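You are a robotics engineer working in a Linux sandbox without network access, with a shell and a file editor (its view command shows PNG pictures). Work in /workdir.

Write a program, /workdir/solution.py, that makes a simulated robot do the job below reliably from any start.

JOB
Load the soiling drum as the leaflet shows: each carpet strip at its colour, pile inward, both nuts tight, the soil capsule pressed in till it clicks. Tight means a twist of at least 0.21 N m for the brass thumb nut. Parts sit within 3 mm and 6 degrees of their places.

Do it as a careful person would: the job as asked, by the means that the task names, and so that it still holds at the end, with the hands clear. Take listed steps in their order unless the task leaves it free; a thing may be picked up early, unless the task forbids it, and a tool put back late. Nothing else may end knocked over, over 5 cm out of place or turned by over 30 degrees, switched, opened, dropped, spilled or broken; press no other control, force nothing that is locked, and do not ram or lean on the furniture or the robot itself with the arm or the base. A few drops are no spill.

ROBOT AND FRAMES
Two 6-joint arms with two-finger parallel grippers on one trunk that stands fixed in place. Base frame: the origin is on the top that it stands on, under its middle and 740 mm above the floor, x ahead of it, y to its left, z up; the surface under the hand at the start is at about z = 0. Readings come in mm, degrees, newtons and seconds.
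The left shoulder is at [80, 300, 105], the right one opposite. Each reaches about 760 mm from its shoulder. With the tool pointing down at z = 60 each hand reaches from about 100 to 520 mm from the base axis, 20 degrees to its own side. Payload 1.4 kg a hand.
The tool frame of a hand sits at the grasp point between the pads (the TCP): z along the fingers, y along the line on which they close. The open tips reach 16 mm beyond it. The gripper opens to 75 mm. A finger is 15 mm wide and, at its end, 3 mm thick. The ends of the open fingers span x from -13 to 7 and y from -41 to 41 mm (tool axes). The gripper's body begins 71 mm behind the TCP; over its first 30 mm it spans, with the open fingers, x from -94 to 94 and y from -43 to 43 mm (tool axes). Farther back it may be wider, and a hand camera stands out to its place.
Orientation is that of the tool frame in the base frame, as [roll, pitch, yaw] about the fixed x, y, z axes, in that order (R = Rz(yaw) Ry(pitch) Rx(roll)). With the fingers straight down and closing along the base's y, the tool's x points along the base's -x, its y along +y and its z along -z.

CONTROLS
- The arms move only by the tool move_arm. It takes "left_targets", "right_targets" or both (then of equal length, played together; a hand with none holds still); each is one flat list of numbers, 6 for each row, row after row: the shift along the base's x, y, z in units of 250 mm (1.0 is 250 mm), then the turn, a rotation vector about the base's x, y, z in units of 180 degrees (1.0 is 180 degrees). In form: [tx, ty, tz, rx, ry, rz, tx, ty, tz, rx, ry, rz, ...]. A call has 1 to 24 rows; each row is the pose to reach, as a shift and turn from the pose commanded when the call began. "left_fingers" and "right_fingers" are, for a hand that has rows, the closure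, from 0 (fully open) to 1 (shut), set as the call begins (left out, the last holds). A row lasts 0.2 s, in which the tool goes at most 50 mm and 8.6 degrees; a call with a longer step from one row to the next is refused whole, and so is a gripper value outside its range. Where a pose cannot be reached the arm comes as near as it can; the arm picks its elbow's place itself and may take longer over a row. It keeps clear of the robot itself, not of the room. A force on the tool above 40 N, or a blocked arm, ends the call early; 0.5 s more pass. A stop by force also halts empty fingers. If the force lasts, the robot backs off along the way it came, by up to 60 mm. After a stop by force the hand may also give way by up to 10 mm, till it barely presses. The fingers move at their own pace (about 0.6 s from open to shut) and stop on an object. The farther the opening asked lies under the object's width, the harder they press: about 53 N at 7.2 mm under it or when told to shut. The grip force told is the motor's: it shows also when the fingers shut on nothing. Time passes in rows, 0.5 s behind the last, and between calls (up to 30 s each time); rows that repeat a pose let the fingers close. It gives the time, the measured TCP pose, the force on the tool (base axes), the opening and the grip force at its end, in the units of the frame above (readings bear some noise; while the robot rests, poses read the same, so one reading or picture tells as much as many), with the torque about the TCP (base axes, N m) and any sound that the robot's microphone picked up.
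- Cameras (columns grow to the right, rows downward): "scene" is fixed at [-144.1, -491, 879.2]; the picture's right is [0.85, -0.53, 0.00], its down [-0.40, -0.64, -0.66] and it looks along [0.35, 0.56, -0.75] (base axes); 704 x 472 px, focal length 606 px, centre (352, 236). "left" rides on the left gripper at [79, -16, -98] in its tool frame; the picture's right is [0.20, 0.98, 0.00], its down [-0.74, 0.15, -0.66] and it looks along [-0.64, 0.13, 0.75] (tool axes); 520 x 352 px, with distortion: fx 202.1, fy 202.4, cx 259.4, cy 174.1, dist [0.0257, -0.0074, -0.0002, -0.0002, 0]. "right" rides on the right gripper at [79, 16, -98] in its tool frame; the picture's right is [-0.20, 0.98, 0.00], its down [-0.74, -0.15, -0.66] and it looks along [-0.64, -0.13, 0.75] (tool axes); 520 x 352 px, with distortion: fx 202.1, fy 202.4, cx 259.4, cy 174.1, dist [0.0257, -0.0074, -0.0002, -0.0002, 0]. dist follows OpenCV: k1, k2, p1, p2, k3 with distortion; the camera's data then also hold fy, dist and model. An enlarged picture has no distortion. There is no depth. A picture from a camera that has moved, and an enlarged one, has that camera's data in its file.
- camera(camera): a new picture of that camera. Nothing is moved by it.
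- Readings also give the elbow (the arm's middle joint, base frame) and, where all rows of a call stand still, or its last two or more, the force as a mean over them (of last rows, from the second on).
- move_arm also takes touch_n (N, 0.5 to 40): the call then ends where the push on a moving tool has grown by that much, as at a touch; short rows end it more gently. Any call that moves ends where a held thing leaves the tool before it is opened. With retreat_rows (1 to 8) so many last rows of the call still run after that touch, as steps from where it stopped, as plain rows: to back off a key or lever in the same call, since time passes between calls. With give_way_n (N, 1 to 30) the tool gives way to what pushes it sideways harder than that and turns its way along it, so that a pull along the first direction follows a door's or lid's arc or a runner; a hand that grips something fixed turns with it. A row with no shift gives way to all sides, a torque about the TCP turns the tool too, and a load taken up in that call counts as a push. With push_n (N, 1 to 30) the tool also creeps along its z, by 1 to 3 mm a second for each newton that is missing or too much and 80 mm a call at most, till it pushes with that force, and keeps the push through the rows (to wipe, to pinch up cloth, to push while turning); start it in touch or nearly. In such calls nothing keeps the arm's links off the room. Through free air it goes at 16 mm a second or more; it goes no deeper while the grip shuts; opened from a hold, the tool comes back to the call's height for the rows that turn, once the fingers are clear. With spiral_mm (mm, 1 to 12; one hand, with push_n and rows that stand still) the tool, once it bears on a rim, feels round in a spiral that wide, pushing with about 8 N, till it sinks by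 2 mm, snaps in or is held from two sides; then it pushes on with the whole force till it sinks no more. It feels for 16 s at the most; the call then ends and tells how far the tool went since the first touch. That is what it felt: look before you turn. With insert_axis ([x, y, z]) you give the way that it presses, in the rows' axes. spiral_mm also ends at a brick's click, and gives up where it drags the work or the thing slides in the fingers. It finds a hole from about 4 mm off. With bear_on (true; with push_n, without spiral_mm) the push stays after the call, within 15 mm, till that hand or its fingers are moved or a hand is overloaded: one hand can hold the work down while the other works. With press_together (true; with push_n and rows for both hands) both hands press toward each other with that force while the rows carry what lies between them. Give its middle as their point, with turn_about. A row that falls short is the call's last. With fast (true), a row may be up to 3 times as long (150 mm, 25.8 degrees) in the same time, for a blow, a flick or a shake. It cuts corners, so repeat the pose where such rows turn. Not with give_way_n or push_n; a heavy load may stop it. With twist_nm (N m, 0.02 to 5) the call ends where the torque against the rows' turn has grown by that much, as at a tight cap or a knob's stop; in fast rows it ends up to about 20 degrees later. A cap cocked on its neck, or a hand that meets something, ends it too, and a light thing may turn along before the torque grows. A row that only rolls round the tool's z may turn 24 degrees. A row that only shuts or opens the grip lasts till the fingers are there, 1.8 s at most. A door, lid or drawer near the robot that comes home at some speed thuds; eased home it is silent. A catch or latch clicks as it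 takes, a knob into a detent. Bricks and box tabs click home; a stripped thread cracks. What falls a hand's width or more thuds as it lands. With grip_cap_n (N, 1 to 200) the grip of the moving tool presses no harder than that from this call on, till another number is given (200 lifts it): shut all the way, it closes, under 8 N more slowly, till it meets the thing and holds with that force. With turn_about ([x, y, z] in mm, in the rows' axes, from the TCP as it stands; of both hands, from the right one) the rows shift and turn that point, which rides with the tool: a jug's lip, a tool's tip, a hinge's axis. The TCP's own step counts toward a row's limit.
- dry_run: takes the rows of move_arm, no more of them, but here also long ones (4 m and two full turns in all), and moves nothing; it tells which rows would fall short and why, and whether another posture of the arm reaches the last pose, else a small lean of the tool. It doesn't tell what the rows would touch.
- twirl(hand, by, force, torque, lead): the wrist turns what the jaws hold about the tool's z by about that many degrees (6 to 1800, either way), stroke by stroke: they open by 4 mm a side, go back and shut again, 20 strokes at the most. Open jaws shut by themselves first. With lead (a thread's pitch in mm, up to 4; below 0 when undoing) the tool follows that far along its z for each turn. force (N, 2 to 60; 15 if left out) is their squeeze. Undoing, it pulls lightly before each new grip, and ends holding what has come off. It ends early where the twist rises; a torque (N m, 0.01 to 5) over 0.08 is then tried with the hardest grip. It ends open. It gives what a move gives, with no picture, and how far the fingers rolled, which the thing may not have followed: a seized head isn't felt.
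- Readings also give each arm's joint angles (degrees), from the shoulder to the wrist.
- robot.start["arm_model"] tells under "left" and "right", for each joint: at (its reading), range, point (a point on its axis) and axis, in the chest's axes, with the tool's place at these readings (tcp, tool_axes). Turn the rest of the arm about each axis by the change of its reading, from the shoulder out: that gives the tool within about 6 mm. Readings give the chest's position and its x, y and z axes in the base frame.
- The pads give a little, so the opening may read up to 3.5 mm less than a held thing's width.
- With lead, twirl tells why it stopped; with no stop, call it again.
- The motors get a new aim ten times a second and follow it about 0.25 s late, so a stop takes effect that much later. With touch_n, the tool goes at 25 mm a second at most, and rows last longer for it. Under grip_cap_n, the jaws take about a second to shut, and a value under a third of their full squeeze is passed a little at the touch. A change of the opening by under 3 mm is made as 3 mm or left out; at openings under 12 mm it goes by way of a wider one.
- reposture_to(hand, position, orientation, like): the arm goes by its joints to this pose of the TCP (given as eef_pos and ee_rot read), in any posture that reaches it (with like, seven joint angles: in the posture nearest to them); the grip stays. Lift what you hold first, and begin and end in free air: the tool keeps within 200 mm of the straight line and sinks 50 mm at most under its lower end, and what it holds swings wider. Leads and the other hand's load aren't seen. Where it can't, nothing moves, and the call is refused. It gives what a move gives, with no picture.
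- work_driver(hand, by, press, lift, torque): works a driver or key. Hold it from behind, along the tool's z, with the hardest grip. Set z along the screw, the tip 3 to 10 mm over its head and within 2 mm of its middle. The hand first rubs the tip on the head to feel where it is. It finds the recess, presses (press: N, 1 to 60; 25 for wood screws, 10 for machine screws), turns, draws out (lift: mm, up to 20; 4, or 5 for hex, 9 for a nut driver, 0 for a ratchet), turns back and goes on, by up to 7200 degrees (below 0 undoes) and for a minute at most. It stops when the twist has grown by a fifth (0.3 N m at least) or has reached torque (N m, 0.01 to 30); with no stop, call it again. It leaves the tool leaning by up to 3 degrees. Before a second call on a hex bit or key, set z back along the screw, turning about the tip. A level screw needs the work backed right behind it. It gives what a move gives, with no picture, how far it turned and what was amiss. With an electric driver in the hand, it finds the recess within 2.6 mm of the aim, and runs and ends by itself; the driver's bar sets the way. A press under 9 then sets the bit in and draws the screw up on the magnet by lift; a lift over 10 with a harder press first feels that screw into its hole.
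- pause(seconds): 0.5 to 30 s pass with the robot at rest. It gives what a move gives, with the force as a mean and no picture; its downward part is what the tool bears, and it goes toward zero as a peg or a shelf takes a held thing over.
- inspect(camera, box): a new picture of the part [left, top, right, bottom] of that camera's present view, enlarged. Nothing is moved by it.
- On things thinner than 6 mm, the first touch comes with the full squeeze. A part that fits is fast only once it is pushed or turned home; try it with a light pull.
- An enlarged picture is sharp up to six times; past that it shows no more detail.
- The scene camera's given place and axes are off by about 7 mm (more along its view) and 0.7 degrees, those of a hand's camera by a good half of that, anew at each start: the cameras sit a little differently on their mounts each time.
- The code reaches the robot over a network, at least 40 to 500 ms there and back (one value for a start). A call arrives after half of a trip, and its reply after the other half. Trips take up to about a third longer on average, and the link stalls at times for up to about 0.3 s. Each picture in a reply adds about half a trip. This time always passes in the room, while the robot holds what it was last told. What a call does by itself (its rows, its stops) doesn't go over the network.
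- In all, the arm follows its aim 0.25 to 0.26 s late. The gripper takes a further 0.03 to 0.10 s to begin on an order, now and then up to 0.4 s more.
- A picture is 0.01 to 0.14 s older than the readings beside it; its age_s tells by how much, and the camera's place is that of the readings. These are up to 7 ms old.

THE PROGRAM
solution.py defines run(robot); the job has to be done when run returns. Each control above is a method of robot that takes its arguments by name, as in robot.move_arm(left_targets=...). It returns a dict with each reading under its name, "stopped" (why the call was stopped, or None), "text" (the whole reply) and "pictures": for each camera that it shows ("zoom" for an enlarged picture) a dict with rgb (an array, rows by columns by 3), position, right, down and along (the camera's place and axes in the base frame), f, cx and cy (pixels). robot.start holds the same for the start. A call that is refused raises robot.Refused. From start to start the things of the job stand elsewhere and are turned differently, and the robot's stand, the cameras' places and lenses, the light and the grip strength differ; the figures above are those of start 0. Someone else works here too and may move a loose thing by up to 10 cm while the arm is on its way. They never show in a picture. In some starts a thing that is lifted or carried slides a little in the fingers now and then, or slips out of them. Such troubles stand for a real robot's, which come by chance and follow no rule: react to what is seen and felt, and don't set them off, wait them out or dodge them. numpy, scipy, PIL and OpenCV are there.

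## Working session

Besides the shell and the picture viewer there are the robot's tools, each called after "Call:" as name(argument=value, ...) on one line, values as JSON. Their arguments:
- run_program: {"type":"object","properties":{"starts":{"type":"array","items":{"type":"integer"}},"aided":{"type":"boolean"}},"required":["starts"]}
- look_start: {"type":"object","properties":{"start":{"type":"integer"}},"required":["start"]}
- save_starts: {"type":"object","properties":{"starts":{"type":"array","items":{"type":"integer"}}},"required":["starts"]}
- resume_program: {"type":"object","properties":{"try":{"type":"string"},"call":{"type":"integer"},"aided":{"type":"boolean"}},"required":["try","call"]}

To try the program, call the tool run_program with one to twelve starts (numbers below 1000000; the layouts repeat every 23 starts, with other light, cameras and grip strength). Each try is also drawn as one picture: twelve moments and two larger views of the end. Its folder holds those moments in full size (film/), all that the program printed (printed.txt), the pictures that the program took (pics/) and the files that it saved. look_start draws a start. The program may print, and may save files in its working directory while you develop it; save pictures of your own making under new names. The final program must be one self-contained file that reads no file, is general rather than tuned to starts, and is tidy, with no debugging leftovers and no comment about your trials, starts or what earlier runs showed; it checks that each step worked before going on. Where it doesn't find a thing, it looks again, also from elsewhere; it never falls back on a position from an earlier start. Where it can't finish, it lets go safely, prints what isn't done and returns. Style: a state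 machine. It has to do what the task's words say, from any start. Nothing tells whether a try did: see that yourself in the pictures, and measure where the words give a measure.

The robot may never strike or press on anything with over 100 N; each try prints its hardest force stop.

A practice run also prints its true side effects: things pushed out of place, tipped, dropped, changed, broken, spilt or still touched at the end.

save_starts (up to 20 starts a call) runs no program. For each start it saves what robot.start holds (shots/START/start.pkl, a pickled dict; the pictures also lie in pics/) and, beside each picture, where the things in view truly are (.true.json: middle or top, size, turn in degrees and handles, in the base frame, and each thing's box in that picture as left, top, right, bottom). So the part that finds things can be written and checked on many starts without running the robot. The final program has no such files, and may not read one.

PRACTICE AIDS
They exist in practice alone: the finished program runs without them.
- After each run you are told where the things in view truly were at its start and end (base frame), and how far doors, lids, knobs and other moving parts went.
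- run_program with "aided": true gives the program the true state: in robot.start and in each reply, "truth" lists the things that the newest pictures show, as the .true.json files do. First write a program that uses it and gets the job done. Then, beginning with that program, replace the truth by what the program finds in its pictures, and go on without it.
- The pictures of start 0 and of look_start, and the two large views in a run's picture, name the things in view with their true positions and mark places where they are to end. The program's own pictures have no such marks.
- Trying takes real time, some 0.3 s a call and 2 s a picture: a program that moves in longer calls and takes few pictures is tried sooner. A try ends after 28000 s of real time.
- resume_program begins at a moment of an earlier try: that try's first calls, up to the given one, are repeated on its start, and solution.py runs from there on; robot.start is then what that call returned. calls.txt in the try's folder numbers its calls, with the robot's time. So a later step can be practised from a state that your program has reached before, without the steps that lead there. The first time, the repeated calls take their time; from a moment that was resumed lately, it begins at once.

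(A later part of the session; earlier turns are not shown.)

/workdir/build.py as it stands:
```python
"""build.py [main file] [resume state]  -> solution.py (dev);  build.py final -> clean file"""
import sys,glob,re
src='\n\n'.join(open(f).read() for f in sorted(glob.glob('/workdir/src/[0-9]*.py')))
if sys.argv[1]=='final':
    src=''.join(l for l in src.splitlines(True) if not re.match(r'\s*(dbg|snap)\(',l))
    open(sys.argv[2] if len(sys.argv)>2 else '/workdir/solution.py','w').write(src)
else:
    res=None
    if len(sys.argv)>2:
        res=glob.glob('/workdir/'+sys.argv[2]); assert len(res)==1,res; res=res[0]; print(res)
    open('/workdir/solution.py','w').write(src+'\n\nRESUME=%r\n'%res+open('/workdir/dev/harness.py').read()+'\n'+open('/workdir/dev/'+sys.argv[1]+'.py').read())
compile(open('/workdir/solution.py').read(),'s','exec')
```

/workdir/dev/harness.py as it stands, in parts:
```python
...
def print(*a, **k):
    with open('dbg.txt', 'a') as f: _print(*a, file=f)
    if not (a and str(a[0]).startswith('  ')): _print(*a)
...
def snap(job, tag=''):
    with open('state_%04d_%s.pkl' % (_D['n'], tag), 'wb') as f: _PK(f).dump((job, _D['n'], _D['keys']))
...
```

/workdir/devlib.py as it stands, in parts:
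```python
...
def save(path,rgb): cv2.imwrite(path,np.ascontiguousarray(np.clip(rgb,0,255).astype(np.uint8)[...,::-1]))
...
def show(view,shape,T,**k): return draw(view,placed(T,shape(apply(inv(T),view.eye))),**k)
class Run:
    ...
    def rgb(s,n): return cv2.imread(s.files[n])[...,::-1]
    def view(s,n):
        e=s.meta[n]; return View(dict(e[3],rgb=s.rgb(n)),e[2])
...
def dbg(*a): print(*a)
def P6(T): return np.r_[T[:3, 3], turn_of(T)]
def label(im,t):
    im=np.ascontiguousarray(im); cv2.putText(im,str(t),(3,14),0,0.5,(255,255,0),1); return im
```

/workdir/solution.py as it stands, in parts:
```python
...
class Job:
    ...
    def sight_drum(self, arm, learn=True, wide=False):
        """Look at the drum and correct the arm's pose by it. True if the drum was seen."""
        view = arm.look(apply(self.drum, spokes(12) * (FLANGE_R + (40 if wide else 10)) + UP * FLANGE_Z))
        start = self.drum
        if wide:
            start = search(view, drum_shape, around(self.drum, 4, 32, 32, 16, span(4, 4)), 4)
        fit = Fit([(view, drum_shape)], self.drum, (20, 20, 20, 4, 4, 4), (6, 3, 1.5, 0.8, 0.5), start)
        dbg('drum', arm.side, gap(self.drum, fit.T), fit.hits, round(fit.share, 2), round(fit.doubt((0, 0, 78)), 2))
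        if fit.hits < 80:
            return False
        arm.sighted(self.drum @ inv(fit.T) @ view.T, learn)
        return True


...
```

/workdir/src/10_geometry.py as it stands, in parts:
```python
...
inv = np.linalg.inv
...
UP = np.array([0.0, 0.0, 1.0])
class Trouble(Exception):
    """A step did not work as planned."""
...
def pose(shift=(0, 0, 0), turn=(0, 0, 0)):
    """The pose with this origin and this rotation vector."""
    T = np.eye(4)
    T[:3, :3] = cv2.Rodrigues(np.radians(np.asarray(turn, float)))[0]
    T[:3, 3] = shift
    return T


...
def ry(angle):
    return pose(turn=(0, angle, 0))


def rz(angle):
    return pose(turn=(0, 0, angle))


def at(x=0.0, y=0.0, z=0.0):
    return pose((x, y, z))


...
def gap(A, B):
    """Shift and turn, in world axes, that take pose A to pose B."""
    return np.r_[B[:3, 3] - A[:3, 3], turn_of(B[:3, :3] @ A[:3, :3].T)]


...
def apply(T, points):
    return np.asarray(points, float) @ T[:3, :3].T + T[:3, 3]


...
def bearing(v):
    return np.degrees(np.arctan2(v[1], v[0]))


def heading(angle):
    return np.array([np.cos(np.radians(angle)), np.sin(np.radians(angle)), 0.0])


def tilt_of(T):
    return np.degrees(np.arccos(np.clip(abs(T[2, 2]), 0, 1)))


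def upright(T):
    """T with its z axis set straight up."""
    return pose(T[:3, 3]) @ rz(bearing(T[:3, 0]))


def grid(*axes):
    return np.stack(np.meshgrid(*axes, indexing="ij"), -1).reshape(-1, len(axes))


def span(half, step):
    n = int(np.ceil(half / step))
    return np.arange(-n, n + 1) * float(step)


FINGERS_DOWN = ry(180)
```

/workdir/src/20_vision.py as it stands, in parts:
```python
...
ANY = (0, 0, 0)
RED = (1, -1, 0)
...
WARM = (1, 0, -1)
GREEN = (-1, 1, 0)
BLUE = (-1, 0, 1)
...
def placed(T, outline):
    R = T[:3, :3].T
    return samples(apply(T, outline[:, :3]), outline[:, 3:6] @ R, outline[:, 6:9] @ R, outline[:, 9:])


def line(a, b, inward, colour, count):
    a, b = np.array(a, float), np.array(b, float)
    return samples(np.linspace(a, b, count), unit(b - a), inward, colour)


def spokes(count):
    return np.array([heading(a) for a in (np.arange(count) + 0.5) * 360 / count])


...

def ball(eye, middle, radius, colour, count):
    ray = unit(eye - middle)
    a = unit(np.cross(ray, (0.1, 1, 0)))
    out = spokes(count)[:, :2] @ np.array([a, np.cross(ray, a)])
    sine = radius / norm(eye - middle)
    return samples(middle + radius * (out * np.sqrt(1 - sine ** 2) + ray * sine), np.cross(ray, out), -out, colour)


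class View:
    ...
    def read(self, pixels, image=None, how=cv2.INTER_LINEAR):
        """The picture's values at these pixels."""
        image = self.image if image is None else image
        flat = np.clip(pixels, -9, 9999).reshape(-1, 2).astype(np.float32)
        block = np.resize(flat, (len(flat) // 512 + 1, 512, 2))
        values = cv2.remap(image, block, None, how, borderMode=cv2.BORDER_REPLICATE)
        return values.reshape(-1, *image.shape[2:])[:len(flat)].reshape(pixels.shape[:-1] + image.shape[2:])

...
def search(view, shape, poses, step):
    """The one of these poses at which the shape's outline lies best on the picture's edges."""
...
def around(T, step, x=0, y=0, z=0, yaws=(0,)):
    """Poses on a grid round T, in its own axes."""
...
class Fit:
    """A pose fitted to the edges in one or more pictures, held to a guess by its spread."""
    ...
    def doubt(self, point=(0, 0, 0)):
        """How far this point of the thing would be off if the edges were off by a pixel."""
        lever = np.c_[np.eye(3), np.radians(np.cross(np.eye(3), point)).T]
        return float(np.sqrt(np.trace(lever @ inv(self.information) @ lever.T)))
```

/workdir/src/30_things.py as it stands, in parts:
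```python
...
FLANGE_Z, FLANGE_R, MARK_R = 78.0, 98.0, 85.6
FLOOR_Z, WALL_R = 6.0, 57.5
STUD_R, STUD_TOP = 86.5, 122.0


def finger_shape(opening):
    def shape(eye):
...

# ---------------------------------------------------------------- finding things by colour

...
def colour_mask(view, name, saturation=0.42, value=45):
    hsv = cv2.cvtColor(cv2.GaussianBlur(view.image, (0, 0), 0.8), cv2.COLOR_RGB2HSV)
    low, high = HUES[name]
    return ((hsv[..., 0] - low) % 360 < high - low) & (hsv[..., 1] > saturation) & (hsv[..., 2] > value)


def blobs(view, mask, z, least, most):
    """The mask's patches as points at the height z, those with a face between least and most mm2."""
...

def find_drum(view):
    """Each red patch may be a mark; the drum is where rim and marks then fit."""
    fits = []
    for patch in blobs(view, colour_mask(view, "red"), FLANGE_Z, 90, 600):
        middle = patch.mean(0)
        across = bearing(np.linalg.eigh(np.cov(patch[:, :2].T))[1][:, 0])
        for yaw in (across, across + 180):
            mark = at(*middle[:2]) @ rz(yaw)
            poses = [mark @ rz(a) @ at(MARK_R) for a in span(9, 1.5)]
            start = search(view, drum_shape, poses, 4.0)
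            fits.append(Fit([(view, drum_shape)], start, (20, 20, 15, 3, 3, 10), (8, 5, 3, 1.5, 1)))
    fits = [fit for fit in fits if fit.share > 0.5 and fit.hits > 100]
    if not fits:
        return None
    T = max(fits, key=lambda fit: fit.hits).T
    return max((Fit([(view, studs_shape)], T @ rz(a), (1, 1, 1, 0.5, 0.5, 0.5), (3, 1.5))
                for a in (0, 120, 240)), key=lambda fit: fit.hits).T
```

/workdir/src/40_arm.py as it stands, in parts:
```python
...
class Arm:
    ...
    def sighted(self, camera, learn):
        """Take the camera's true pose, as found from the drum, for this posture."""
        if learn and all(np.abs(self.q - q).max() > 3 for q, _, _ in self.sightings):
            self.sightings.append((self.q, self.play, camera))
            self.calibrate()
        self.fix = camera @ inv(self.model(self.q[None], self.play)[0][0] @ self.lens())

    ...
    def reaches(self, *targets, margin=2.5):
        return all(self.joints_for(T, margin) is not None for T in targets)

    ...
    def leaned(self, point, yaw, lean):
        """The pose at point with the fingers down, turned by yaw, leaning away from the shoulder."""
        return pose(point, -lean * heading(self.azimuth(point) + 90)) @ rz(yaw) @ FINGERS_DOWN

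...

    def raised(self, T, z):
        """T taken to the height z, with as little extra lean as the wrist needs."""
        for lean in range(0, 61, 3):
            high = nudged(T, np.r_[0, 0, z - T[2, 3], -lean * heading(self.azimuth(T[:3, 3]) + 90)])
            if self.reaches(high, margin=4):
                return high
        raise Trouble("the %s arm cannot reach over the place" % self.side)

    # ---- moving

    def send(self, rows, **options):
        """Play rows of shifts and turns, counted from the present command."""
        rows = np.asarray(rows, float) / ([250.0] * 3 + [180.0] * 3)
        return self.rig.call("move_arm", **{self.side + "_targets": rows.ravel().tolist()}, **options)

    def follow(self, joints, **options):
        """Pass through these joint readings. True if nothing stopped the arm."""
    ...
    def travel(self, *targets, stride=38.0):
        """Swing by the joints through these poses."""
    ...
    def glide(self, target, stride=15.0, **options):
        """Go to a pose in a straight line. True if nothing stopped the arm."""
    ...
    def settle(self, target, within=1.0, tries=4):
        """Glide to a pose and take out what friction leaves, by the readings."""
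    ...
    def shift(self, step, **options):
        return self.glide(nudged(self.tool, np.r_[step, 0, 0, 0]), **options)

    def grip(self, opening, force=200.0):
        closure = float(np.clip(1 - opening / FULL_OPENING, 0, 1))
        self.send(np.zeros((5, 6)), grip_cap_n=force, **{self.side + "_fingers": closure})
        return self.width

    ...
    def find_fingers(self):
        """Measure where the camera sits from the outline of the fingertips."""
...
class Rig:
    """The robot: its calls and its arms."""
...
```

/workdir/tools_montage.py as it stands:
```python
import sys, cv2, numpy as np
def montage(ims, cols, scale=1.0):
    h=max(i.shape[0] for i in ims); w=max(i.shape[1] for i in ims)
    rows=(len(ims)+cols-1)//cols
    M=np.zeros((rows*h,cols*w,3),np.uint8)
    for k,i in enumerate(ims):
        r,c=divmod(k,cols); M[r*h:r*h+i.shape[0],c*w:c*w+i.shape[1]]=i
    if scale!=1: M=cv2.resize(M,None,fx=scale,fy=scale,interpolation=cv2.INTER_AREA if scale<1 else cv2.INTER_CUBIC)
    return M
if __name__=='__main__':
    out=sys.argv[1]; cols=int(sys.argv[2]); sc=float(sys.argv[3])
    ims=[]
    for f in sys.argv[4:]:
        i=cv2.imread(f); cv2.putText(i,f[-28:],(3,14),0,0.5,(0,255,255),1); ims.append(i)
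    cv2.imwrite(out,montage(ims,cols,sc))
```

View /workdir/v/a.png

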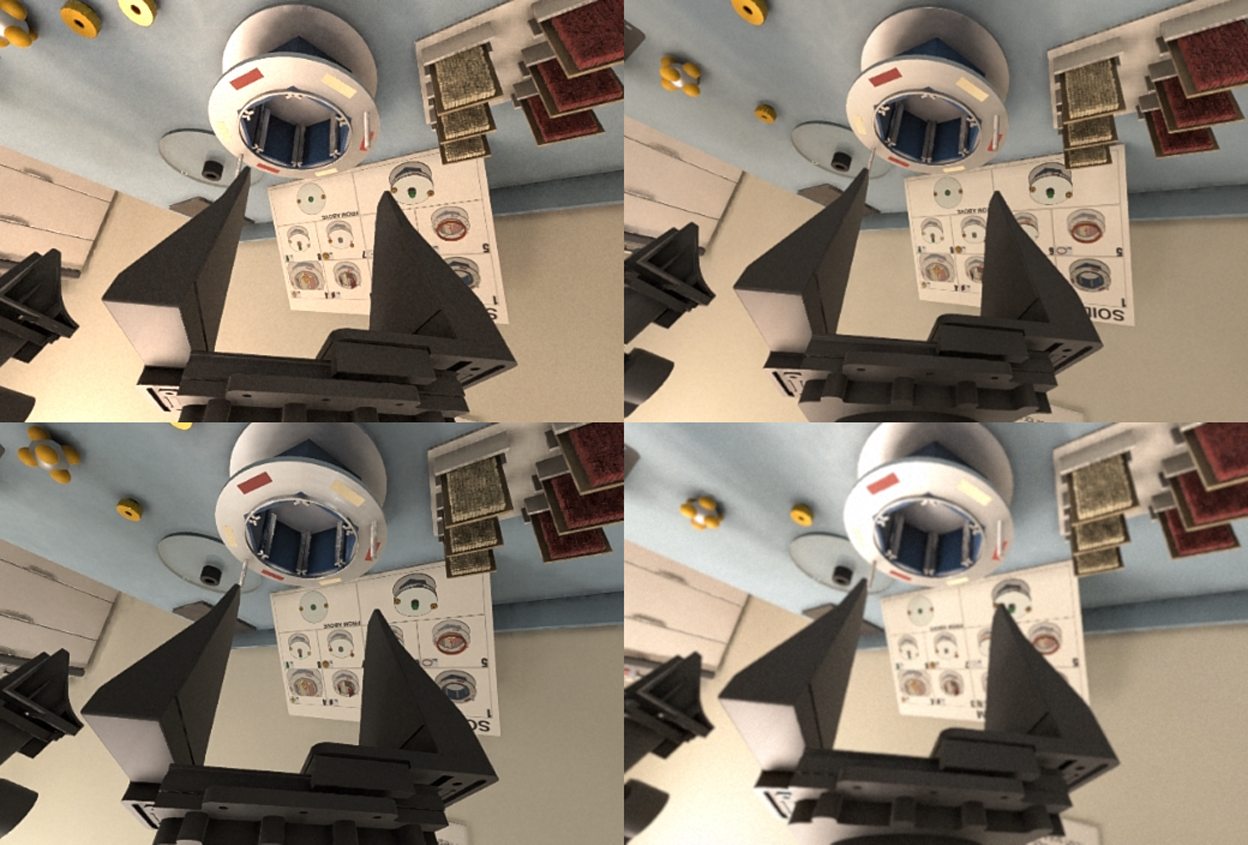

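```bash
cd /workdir && python3 - <<'E'
s=open('/workdir/src/30_things.py').read()
s=s[:s.index("def find_drum")]+'''def find_drum(view):
    """Each red patch may be a mark; the drum is where rim and marks then fit."""
    fits = []
    for patch in blobs(view, colour_mask(view, "red"), FLANGE_Z, 90, 600):
        middle = patch.mean(0)
        across = bearing(np.linalg.eigh(np.cov(patch[:, :2].T))[1][:, 0])
        for yaw in (across, across + 180):
            poses = [pose(view.eye + (middle - view.eye) * (1 + further)) @ rz(yaw + turn)
                     @ pose(turn=(roll, pitch, 0)) @ at(MARK_R, 0, -FLANGE_Z)
                     for further, turn, roll, pitch in grid(span(0.18, 0.03), span(12, 3), span(3, 3), span(6, 3))]
            start = search(view, drum_shape, poses, 4.0)
            fits.append(Fit([(view, drum_shape)], start, (20, 20, 20, 3, 3, 5), (6, 4, 3, 1.5, 1)))
    fits = [fit for fit in fits if fit.share > 0.5 and fit.hits > 100 and tilt_of(fit.T) < 10]
    return max(fits, key=lambda fit: fit.hits).T if fits else None
'''
open('/workdir/src/30_things.py','w').write(s)
E
python3 - <<'E'
from devlib import *
import time
for s in (9,15,2,5):
    r=Run('007_start%d'%s)
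    for n in r.meta:
        v=r.view(n)
        if v.f[0]>400 and n<20: continue
        t=time.time(); T=find_drum(v)
        if T is not None:
            print(s,n,P6(T),[Fit([(v, studs_shape)], T @ rz(a), (1, 1, 1, 0.5, 0.5, 0.5), (2,1)).hits for a in (0,120,240)], round(time.time()-t,1))
E
```

```text
9 10 [ 285.7    83.73    6.92   -2.44   -5.49 -119.13] [9, 45, 5] 1.1
9 20 [298.1   80.17  20.34  -4.4   -2.39  -0.32] [35, 10, 16] 0.4
15 10 [292.32  83.54   7.98  -2.48  -1.03  -3.43] [33, 4, 4] 0.7
15 20 [303.03  96.31  13.17  -0.49  -2.75  -2.56] [39, 4, 9] 0.4
2 10 [289.04  96.38  -0.04   0.27   2.38 117.99] [12, 1, 36] 1.1
2 20 [293.63 100.14   4.46  -0.64  -0.27  -2.19] [40, 11, 15] 0.7
2 22 [291.11 107.47   1.58  -0.17  -0.53 117.83] [1, 2, 20] 1.1
2 26 [ 294.62  102.29    1.72   -1.04   -1.19 -121.99] [3, 25, 5] 1.1
2 28 [294.28  98.03  -0.08  -0.12  -0.24  -2.48] [6, 5, 5] 1.1
2 30 [291.53 100.08   0.07   0.09   0.2  117.81] [0, 6, 35] 1.1
2 32 [293.89 100.44  -0.1    0.     0.25 117.87] [2, 0, 15] 1.1
2 34 [293.75 100.71  -0.62  -0.02  -0.08 117.55] [2, 3, 42] 1.1
2 36 [292.22  98.79   0.15  -0.19   0.12  -2.4 ] [24, 8, 1] 1.1
2 38 [294.28 100.37  -0.38   0.02  -0.08 117.77] [1, 3, 30] 0.7
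2 61 [289.89 122.89  10.16   2.65   0.74  -0.89] [13, 6, 2] 1.1
2 63 [290.39 101.61   0.19   0.05   0.2   -2.26] [43, 2, 4] 1.7
2 65 [ 295.61  100.3     1.17    0.12    0.36 -122.48] [2, 44, 10] 0.7
2 67 [294.13  99.37  -0.4   -0.26   0.04 117.68] [2, 4, 23] 1.1
2 69 [ 293.56  100.68    0.51    0.08    0.03 -122.17] [0, 41, 6] 1.1
2 72 [292.79  99.81  -0.72  -0.01   0.1   -2.36] [17, 4, 1] 1.1
5 10 [291.84  97.55   2.12  -1.92   0.06  -0.8 ] [28, 2, 2] 0.7
5 17 [299.58 114.15   9.13   0.2   -1.54 118.82] [7, 9, 19] 0.7
5 20 [297.34  99.53   6.79  -1.33  -0.75  -0.86] [32, 3, 14] 0.4
5 26 [ 297.14  101.02    1.98   -0.18   -1.79 -120.75] [3, 25, 3] 1.1
5 28 [298.33  99.28  -0.14  -0.01  -0.44  -0.63] [6, 5, 1] 0.8
5 30 [297.01 100.48   0.01   0.18   0.06 119.35] [0, 6, 39] 1.1
5 32 [296.81  99.84  -0.3   -0.16  -0.14 119.22] [2, 0, 16] 1.2
5 34 [297.06 100.47  -1.5    0.2    0.16 119.33] [1, 2, 41] 1.1
5 36 [296.29  99.07  -0.08  -0.03   0.15  -1.03] [25, 2, 1] 1.1
5 38 [296.89  99.4   -0.28  -0.07  -0.07 119.41] [2, 1, 31] 0.7
5 53 [302.77 116.17  12.02   1.31  -0.39  -1.6 ] [24, 13, 12] 0.7
5 55 [294.64 117.65  10.71   1.79   0.63  -1.34] [29, 12, 18] 1.4
5 61 [295.81 119.21   7.65   1.63  -0.27  -1.48] [14, 5, 6] 1.0
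5 63 [295.06 101.19   0.9    0.11   0.15  -0.68] [45, 4, 5] 1.4
5 65 [ 298.74   98.65   -0.09    0.1     0.04 -120.93] [2, 29, 5] 0.7
5 67 [297.82 100.     0.71  -0.18  -0.06 119.35] [2, 3, 20] 1.1
5 69 [ 297.63   99.91    0.12    0.12    0.11 -120.74] [0, 43, 10] 1.0
5 72 [296.94  99.91  -0.04   0.14   0.15  -0.73] [24, 3, 1] 1.1
```

```bash
cd /workdir && python3 - <<'E'
from devlib import *
ims=[]
r=Run('007_start2')
for n in (22,24,40,42,44,46,48,51,53,55,57,59): ims.append(label(r.rgb(n),n))
save('v/a.png',montage(ims,3,1))
E
```

```text
(no output)
```

View /workdir/v/a.png

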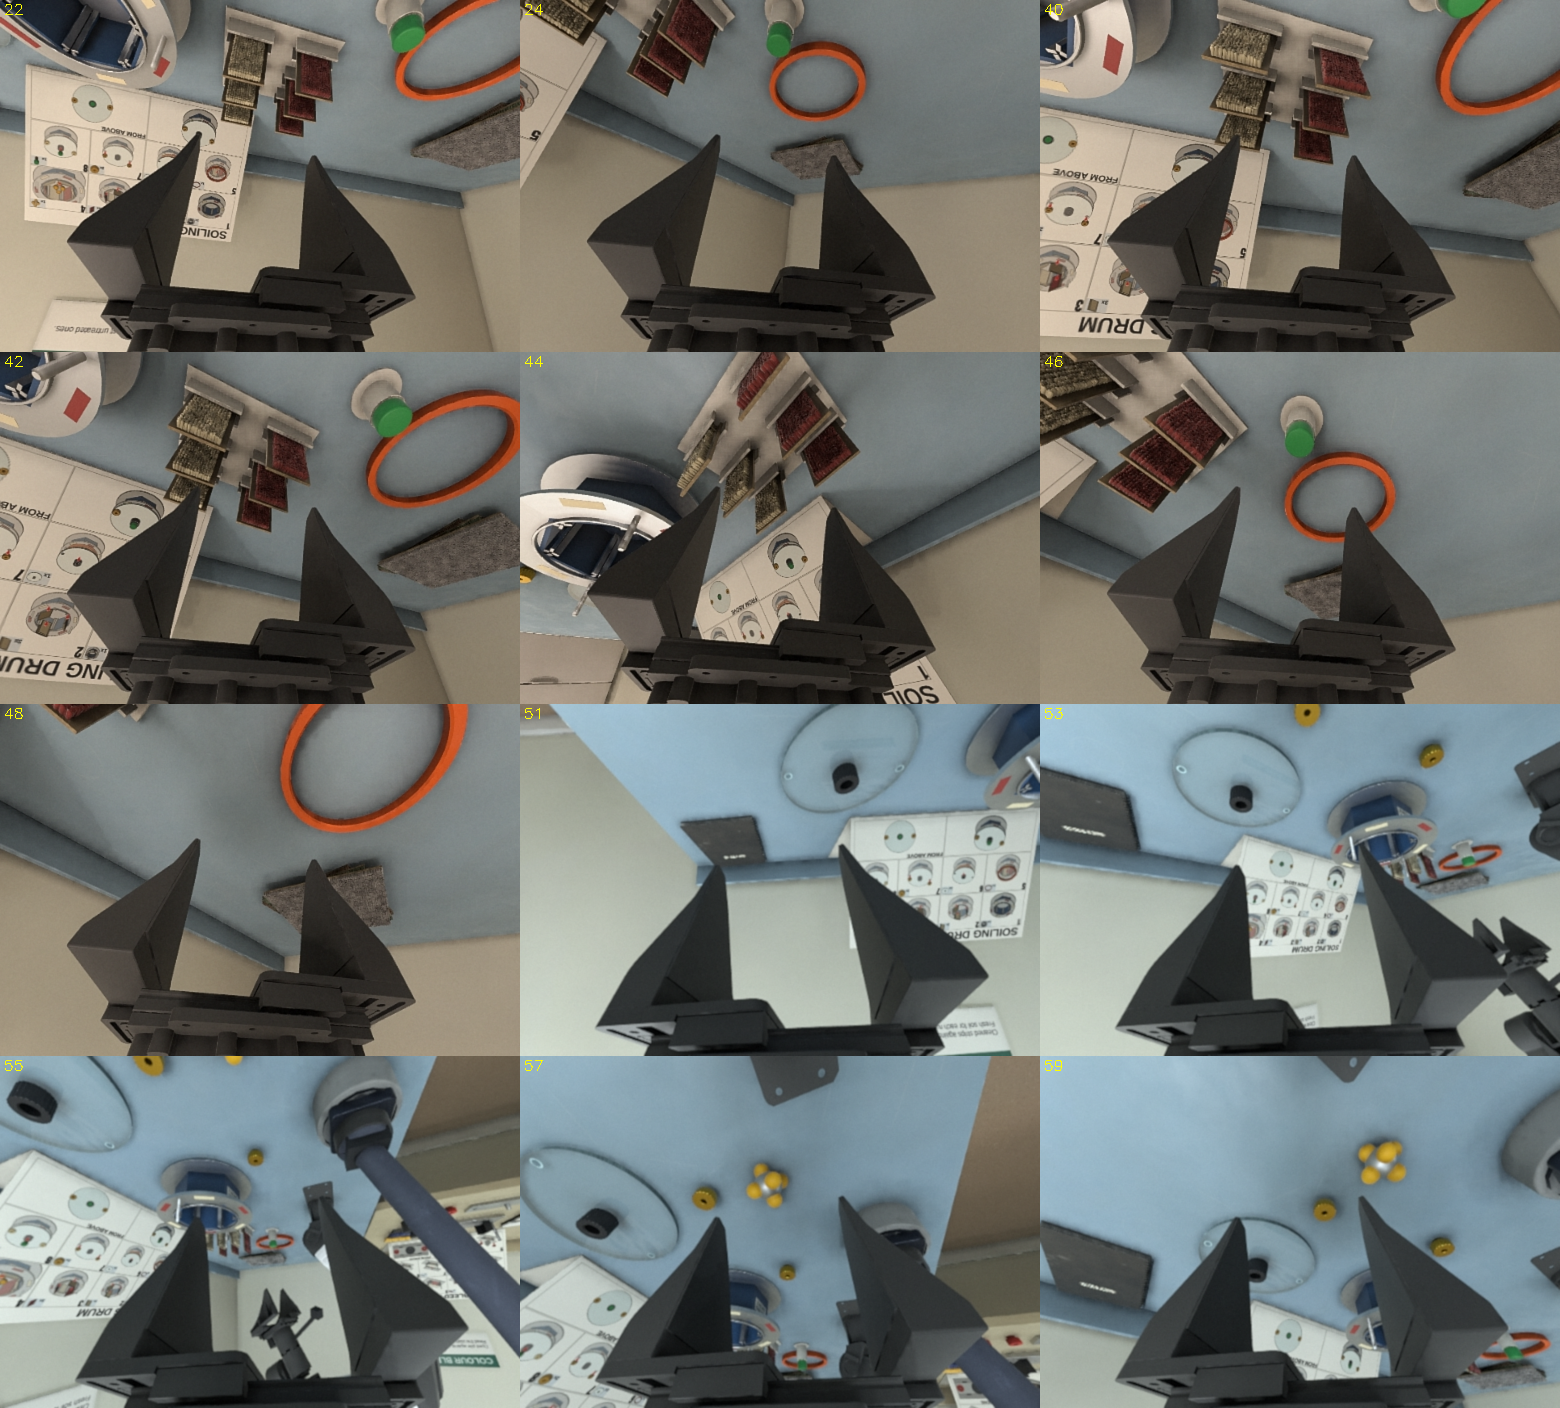

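```bash
cd /workdir && python3 - <<'E'
s=open('/workdir/src/20_vision.py').read()
s=s.replace('''def ball(''','''def box(eye, low, high, colour, spacing):
    """The silhouette of a box."""
    corners = np.array([low, high], float)
    facing = np.array([eye < corners[0], eye > corners[1]])
    parts = []
    for axis, a, b in ((0, 1, 2), (1, 2, 0), (2, 0, 1)):
        for i, j in grid((0, 1), (0, 1)):
            if facing[i, a] != facing[j, b]:
                ends = corners.mean(0) + 0.9 * (corners - corners.mean(0))
                ends[:, a], ends[:, b] = corners[i, a], corners[j, b]
                count = max(3, int(np.ptp(ends[:, axis]) / spacing))
                parts.append(line(*ends, corners.mean(0) - ends.mean(0), colour, count))
    return np.vstack(parts)


def ball(''')
open('/workdir/src/20_vision.py','w').write(s)
s=open('/workdir/src/30_things.py').read()
s=s.replace('''# ---------------------------------------------------------------- finding''','''def rack_outline():
    """The six strips' backings and the red piles. The rack's x axis points the way the piles face."""
    parts = []
    for colour, places in RACK.items():
        for T in places:
            edges = [line((-1.5, -22, 0), (-1.5, 22, 0), -UP, ANY, 6)]
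            for way in (-1, 1):
                edges.append(line((0, 25 * way, -3), (0, 25 * way, -36), (0, -way, 0), WARM, 4))
                if colour == "red":
                    edges.append(line((5, 20 * way, -5), (5, 20 * way, -30), (0, -way, 0), RED, 2))
            parts.append(placed(T, np.vstack(edges)))
    return np.vstack(parts)


RACK_OUTLINE = rack_outline()


def rack_shape(eye):
    return RACK_OUTLINE


# ---------------------------------------------------------------- finding''')
s=s.replace('''STUD_R, STUD_TOP = 86.5, 122.0
''','''STUD_R, STUD_TOP = 86.5, 122.0
STRIP_LENGTH, RACK_Z = 86.0, 91.0
RACK = {colour: [at(x, y, RACK_Z) for x in (46, 0, -46)] for colour, y in (("cream", 90), ("red", 0))}
''')
s+='''

def find_rack(view):
    """The largest red patch is the row of red strips."""
    patches = blobs(view, colour_mask(view, "red", value=25), RACK_Z - 20, 700, 9000)
    if not patches:
        return None
    middle = max(patches, key=len).mean(0)
    coarse = search(view, rack_shape, around(at(*middle[:2]), 5, 55, 55, 0, span(178, 5)), 5)
    fine = search(view, rack_shape, around(coarse, 2, 10, 6, 8, span(4, 2)), 2)
    fit = Fit([(view, rack_shape)], fine, (10, 10, 5, 1, 1, 3), (4, 3, 2))
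    dbg('rack', P6(coarse), P6(fit.T), fit.hits, fit.share)
    return fit.T if fit.share > 0.6 else None
'''
open('/workdir/src/30_things.py','w').write(s)
E
python3 - <<'E'
from devlib import *
import time
ims=[]
for s,ns in ((9,(20,)),(15,(20,)),(2,(20,22,24,40,42,44)),(5,(22,40,42,46))):
    r=Run('007_start%d'%s)
    for n in ns:
        v=r.view(n)
        t=time.time(); T=find_rack(v); print(s,n,round(time.time()-t,1))
        ims.append(label((show(v,rack_shape,T,sc=1) if T is not None else v.image.astype(np.uint8))[:220],(s,n)))
save('v/a.png',montage(ims,3,1))
E
```

```text
rack [ 355.48  345.18    0.     -0.     -0.   -180.  ] [ 349.37  343.77    8.11    0.49   -0.09 -175.24] 35 0.42168674698795183
9 20 1.1
rack [ 381.5   353.92    0.     -0.     -0.   -175.  ] [ 380.74  360.6    10.34    1.12    1.38 -178.57] 38 0.4318181818181818
15 20 1.1
rack [361.93 361.13   0.     0.     0.   180.  ] [366.09 361.14   0.5   -0.63   1.04 177.81] 54 0.675
2 20 1.1
rack [ 363.99  368.81    0.     -0.     -0.   -180.  ] [364.87 369.66   1.92   0.57  -0.03 177.83] 62 0.6458333333333334
2 22 1.1
rack [ 357.56  372.71    0.     -0.     -0.   -180.  ] [363.11 374.18  -3.35   0.78  -0.51 177.26] 45 0.6617647058823529
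2 24 1.1
rack [371.02 365.99   0.     0.     0.   175.  ] [368.06 366.24   0.2    0.44  -0.72 177.65] 74 0.7708333333333334
2 40 1.1
rack [ 370.13  364.65    0.     -0.     -0.   -180.  ] [368.32 365.28   0.44   0.52  -0.25 177.78] 74 0.7708333333333334
2 42 1.1
rack [367.02 370.85   0.     0.     0.   175.  ] [367.26 366.08  -1.56   0.79  -0.33 177.75] 49 0.5444444444444444
2 44 1.0
rack [ 366.22  372.14    0.     -0.     -0.   -180.  ] [363.03 371.8    6.82   0.28   0.65 178.93] 49 0.5104166666666666
5 22 1.1
rack [ 364.07  366.5     0.     -0.     -0.   -180.  ] [365.43 367.88  -0.43   0.96  -0.5  179.08] 59 0.6145833333333334
5 40 1.0
rack [ 368.12  365.3     0.     -0.     -0.   -180.  ] [366.49 366.99  -0.6   -0.07   0.5  179.49] 54 0.5625
5 42 1.1
rack [ 366.85  369.54    0.     -0.     -0.   -180.  ] [368.06 370.07  -3.34   0.66  -0.61 179.18] 39 0.5571428571428572
5 46 1.1
```

View /workdir/v/a.png

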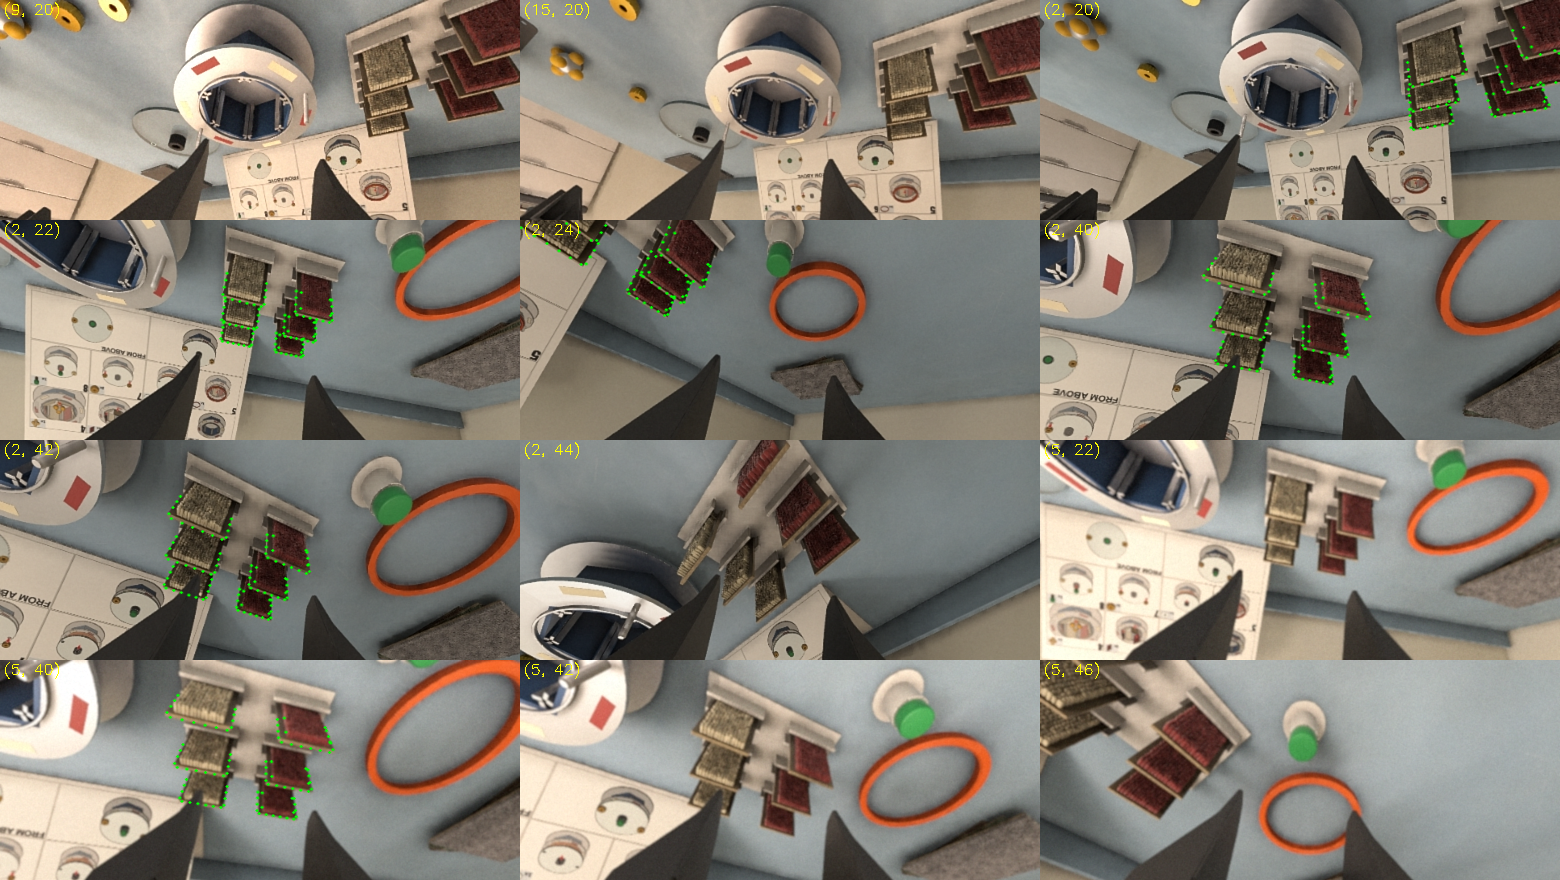

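```bash
cd /workdir && python3 - <<'E'
s=open('/workdir/src/20_vision.py').read()
s=s.replace("GREEN = (-1, 1, 0)","TAN = (0.15, 0, -0.85)\nGREEN = (-1, 1, 0)")
open('/workdir/src/20_vision.py','w').write(s)
s=open('/workdir/src/30_things.py').read()
s=s.replace("(0, -way, 0), WARM, 4))","(0, -way, 0), TAN, 4))").replace("return fit.T if fit.share > 0.6 else None","return fit.T if fit.share > 0.5 else None")
s=s.replace('''def rack_outline''','''def strip_shape(eye):
    """A strip's backing. Its origin is the middle of the top edge, x points the way the pile faces."""
    return box(eye, (-1.5, -25, -STRIP_LENGTH), (1.5, 25, 0), ANY, 3)


def rack_outline''')
open('/workdir/src/30_things.py','w').write(s)
s=open('/workdir/src/40_arm.py').read()
a=s.index("    def raised(self"); b=s.index("    # ---- moving")
s=s[:a]+'''    def eased(self, T, pivot=None, margin=3.0):
        """T with as little extra lean, about the pivot, as the wrist needs."""
        pivot = T[:3, 3] if pivot is None else pivot
        for lean in [*range(8), *range(8, 61, 3)]:
            leaning = pose(pivot, -lean * heading(self.azimuth(pivot) + 90)) @ pose(-pivot) @ T
            if self.reaches(leaning, margin=margin):
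                return leaning
        raise Trouble("a place is out of the %s arm's reach" % self.side)

    def raised(self, T, z):
        return self.eased(at(z=z - T[2, 3]) @ T)

'''+s[b:]
open('/workdir/src/40_arm.py','w').write(s)
E
cat > src/60_job.py <<'E'
SCANS = [(inward, 180, 190, 16) for inward in (45, 5, 80, -35)] + [(inward, 140, 150, 5) for inward in (60, 10)]
PARKED = (0, 180, 200, 20)


class Job:
    def __init__(self, robot):
        self.rig = Rig(robot)
        self.left, self.right = self.rig.left, self.rig.right
        self.drum = None
        self.rack = None

    def scan(self, arm):
        """Pictures from one viewpoint after another."""
        for station in SCANS:
            arm.travel(arm.eased(arm.station(*station)))
            yield arm.look()

    def sight_drum(self, arm, learn=True, wide=False):
        """Look at the drum and correct the arm's pose by it. True if the drum was seen."""
        view = arm.look(apply(self.drum, spokes(12) * (FLANGE_R + (40 if wide else 10)) + UP * FLANGE_Z))
        start = self.drum
        if wide:
            start = search(view, drum_shape, around(self.drum, 4, 40, 40, 20, span(4, 4)), 4)
        fit = Fit([(view, drum_shape)], self.drum, (20, 20, 20, 4, 4, 4), (6, 3, 1.5, 0.8, 0.5), start)
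        dbg('drum', arm.side, gap(self.drum, fit.T), fit.hits, round(fit.share, 2), round(fit.doubt((0, 0, 78)), 2))
        if fit.hits < 80:
            return False
        arm.sighted(self.drum @ inv(fit.T) @ view.T, learn)
        return True

    def wake(self):
        for arm in (self.left, self.right):
            arm.glide(arm.raised(arm.tool, 160), 25)
            arm.travel(arm.eased(arm.station(*PARKED)), arm.station(60, 170, 145, 3))
            arm.find_fingers()
            if arm is self.left:
                arm.travel(arm.eased(arm.station(*PARKED)))
        self.right.travel(self.right.eased(self.right.station(*PARKED)))

    def find_the_drum(self):
        for view in self.scan(self.left):
            T = find_drum(view)
            if T is not None:
                dbg('found', P6(T))
                T = max((Fit([(view, studs_shape)], T @ rz(a), (1, 1, 1, 0.5, 0.5, 0.5), (2, 1))
                         for a in (0, 120, 240)), key=lambda fit: fit.hits).T
                self.drum = at(z=-T[2, 3]) @ upright(T)
                self.left.sighted(self.drum @ inv(T) @ view.T, False)
                return
        raise Trouble("the drum is not found")

    def calibrate(self, arm, postures):
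        middle = self.drum[:3, 3]
        azimuth = arm.azimuth(middle)
        for roll, back, z, lean in postures:
            arm.travel(arm.eased(arm.leaned(middle - back * heading(azimuth) + UP * z, azimuth + roll, lean)))
            self.sight_drum(arm, wide=not arm.sightings)
        dbg(arm.terms)


def run(robot):
    pass
E
cat > dev/m2.py <<'E'
def main(job):
    L, R = job.left, job.right
    job.wake(); job.find_the_drum()
    job.calibrate(L, ((0, 20, 190, 12), (-70, 0, 180, 10), (30, -50, 165, 8), (80, 0, 175, 8), (0, 80, 160, 10)))
    L.travel(L.eased(L.station(5, 200, 190, 16)))
    job.rack = find_rack(L.look())
    snap(job, 'rack')
    for S, k, way in ((job.rack @ RACK['cream'][2], 0, 1), (job.rack @ RACK['cream'][1], 240, -1)):
        G = at(4, 0, -8) @ rz(90 * way) @ ry(-15) @ FINGERS_DOWN @ at(z=-12)
        L.travel(L.raised(S @ G, 165), L.eased(at(z=35) @ S @ G))
        L.grip(30)
        v = L.look(apply(S, grid((-20, 20), (-35, 35), (-50, 5))))
        S = Fit([(v, strip_shape)], S, (3, 3, 1.5, 1, 2, 1.5), (4, 2, 1, 0.5)).T
        S = upright(S)
        L.glide(at(z=18) @ S @ G); L.settle(at(z=18) @ S @ G)
        L.glide(S @ G); L.settle(S @ G)
        L.look(apply(S, grid((-20, 20), (-35, 35), (-50, 5))))
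        dbg('width', L.grip(0), gap(S @ G, L.tool))
        held = inv(G)
        def look(tag):
            v = L.look(apply(L.tool @ held, grid((-10, 20), (-30, 30), (-92, 5))))
            f = Fit([(v, strip_shape)], L.tool @ held, (1, 3, 3, 4, 2, .7), (4, 2, 1, 0.5))
            dbg(tag, P6(G @ inv(L.tool) @ f.T), f.hits, f.share, L.width, L.force)
        look('gripped')
        L.shift((0, 0, 40))
        look('lifted')
        slot = job.drum @ rz(k) @ at(55.3, 0, FLOOR_Z + STRIP_LENGTH) @ rz(180)
        def over(z):
            T = at(z=z - FLOOR_Z) @ slot @ G
            return L.eased(T, apply(slot, (0, 0, z - FLOOR_Z - STRIP_LENGTH)))
        L.glide(L.raised(L.tool, 185), 20)
        L.travel(L.raised(L.tool, 222), over(132))
        look('high')
        L.glide(over(86)); L.settle(over(86))
        job.sight_drum(L); look('over')
        snap(job, 'over')
        L.settle(over(83))
        job.sight_drum(L, False); look('over')
        L.look(apply(slot, grid((-10, 10), (-32, 32), (-20, -5))), 6)
        L.glide(over(70), 3, touch_n=6); dbg(gap(over(70), L.tool), L.force)
        look('in')
        L.look(apply(slot, grid((-10, 10), (-32, 32), (-20, -5))), 6)
        if gap(over(70), L.tool)[2] > 4: break
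        L.glide(over(40), 5, touch_n=8); dbg(gap(over(40), L.tool), L.force)
        L.glide(over(9), 5, touch_n=8); dbg(gap(over(9), L.tool), L.force)
        look('down')
        L.grip(20)
        L.shift((0, 0, 50))
        job.sight_drum(L, False)
        L.glide(L.raised(L.tool, 165))
E
python3 build.py m2
```

```text
(no output)
```

Call:
run_program(starts=[9,2])

```text
start 9: the program ran to its end; ended at 128 s after 99 calls; force stops 0; side effects: none; picture: runs/008_start9/film.png
truly, at the start (base frame, mm): cream carpet strip middle [312.0, 285.0, 48.0], turned -90.0 degrees; red carpet strip middle [312.0, 375.0, 48.0], turned -90.0 degrees; cream carpet strip middle [358.0, 285.0, 48.0], turned -90.0 degrees; red carpet strip middle [358.0, 375.0, 48.0], turned -90.0 degrees; cream carpet strip middle [404.0, 285.0, 48.0], turned -90.0 degrees; red carpet strip middle [404.0, 375.0, 48.0], turned -90.0 degrees; studded tumbler middle [84.0, -112.0, 19.0], turned -71.0 degrees; orange seal ring middle [386.0, 530.0, 8.0], turned -91.0 degrees; clear drum lid middle [369.0, -138.0, 17.0], turned -93.0 degrees; brass thumb nut middle [140.0, 25.0, 10.0], turned -106.0 degrees; brass thumb nut middle [121.0, -41.0, 10.0], turned -110.0 degrees; soil capsule middle [240.0, 440.0, 34.0], turned -90.0 degrees; notebook middle [575.0, -370.0, 7.0], turned -86.0 degrees; soiling drum middle [295.0, 110.0, 61.0], turned -90.0 degrees; leaflet middle [588.0, 110.0, 133.0], turned -90.0 degrees
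truly, at the end (base frame, mm): cream carpet strip middle [312.0, 285.0, 48.0], turned -90.0 degrees; red carpet strip middle [312.0, 375.0, 48.0], turned -90.0 degrees; cream carpet strip middle [270.0, 65.0, 49.0], turned 150.0 degrees; red carpet strip middle [358.0, 375.0, 48.0], turned -90.0 degrees; cream carpet strip middle [346.0, 110.0, 49.0], turned -90.0 degrees; red carpet strip middle [404.0, 375.0, 48.0], turned -90.0 degrees; orange seal ring middle [386.0, 530.0, 8.0], turned -91.0 degrees; clear drum lid middle [369.0, -138.0, 17.0], turned -93.0 degrees; soil capsule middle [240.0, 440.0, 34.0], turned -90.0 degrees; soiling drum middle [295.0, 110.0, 61.0], turned -90.0 degrees; leaflet middle [588.0, 110.0, 133.0], turned -90.0 degrees; notebook middle [575.0, -370.0, 7.0], turned -86.0 degrees
real 167 s cpu 5 s calls 99 robot 128 s

start 2: the program ran to its end; ended at 78 s after 54 calls; force stops 0; side effects: so strip4 is still touched; picture: runs/008_start2/film.png
truly, at the start (base frame, mm): cream carpet strip middle [312.0, 285.0, 48.0], turned -90.0 degrees; red carpet strip middle [312.0, 375.0, 48.0], turned -90.0 degrees; cream carpet strip middle [358.0, 285.0, 48.0], turned -90.0 degrees; red carpet strip middle [358.0, 375.0, 48.0], turned -90.0 degrees; cream carpet strip middle [404.0, 285.0, 48.0], turned -90.0 degrees; red carpet strip middle [404.0, 375.0, 48.0], turned -90.0 degrees; studded tumbler middle [121.0, -130.0, 19.0], turned -123.0 degrees; orange seal ring middle [265.0, 565.0, 8.0], turned -104.0 degrees; clear drum lid middle [367.0, -151.0, 17.0], turned -89.0 degrees; brass thumb nut middle [157.0, 48.0, 10.0], turned -60.0 degrees; brass thumb nut middle [207.0, -136.0, 10.0], turned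 -109.0 degrees; soil capsule middle [240.0, 440.0, 34.0], turned -90.0 degrees; notebook middle [575.0, -370.0, 7.0], turned -86.0 degrees; soiling drum middle [295.0, 110.0, 61.0], turned -90.0 degrees; leaflet middle [585.0, 111.0, 133.0], turned -90.0 degrees
truly, at the end (base frame, mm): cream carpet strip middle [312.0, 285.0, 48.0], turned -90.0 degrees; red carpet strip middle [312.0, 375.0, 48.0], turned -90.0 degrees; cream carpet strip middle [358.0, 285.0, 48.0], turned -90.0 degrees; red carpet strip middle [358.0, 375.0, 48.0], turned -90.0 degrees; cream carpet strip middle [346.0, 102.0, 121.0], turned -90.0 degrees; red carpet strip middle [404.0, 375.0, 48.0], turned -90.0 degrees; studded tumbler middle [121.0, -130.0, 19.0], turned -123.0 degrees; orange seal ring middle [265.0, 565.0, 8.0], turned -104.0 degrees; clear drum lid middle [367.0, -151.0, 17.0], turned -89.0 degrees; brass thumb nut middle [157.0, 48.0, 10.0], turned -60.0 degrees; brass thumb nut middle [207.0, -136.0, 10.0], turned -109.0 degrees; soil capsule middle [240.0, 440.0, 34.0], turned -90.0 degrees; soiling drum middle [295.0, 110.0, 61.0], turned -90.0 degrees; leaflet middle [585.0, 111.0, 133.0], turned -90.0 degrees; notebook middle [575.0, -370.0, 7.0], turned -86.0 degrees
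real 98 s cpu 5 s calls 54 robot 77 s
```

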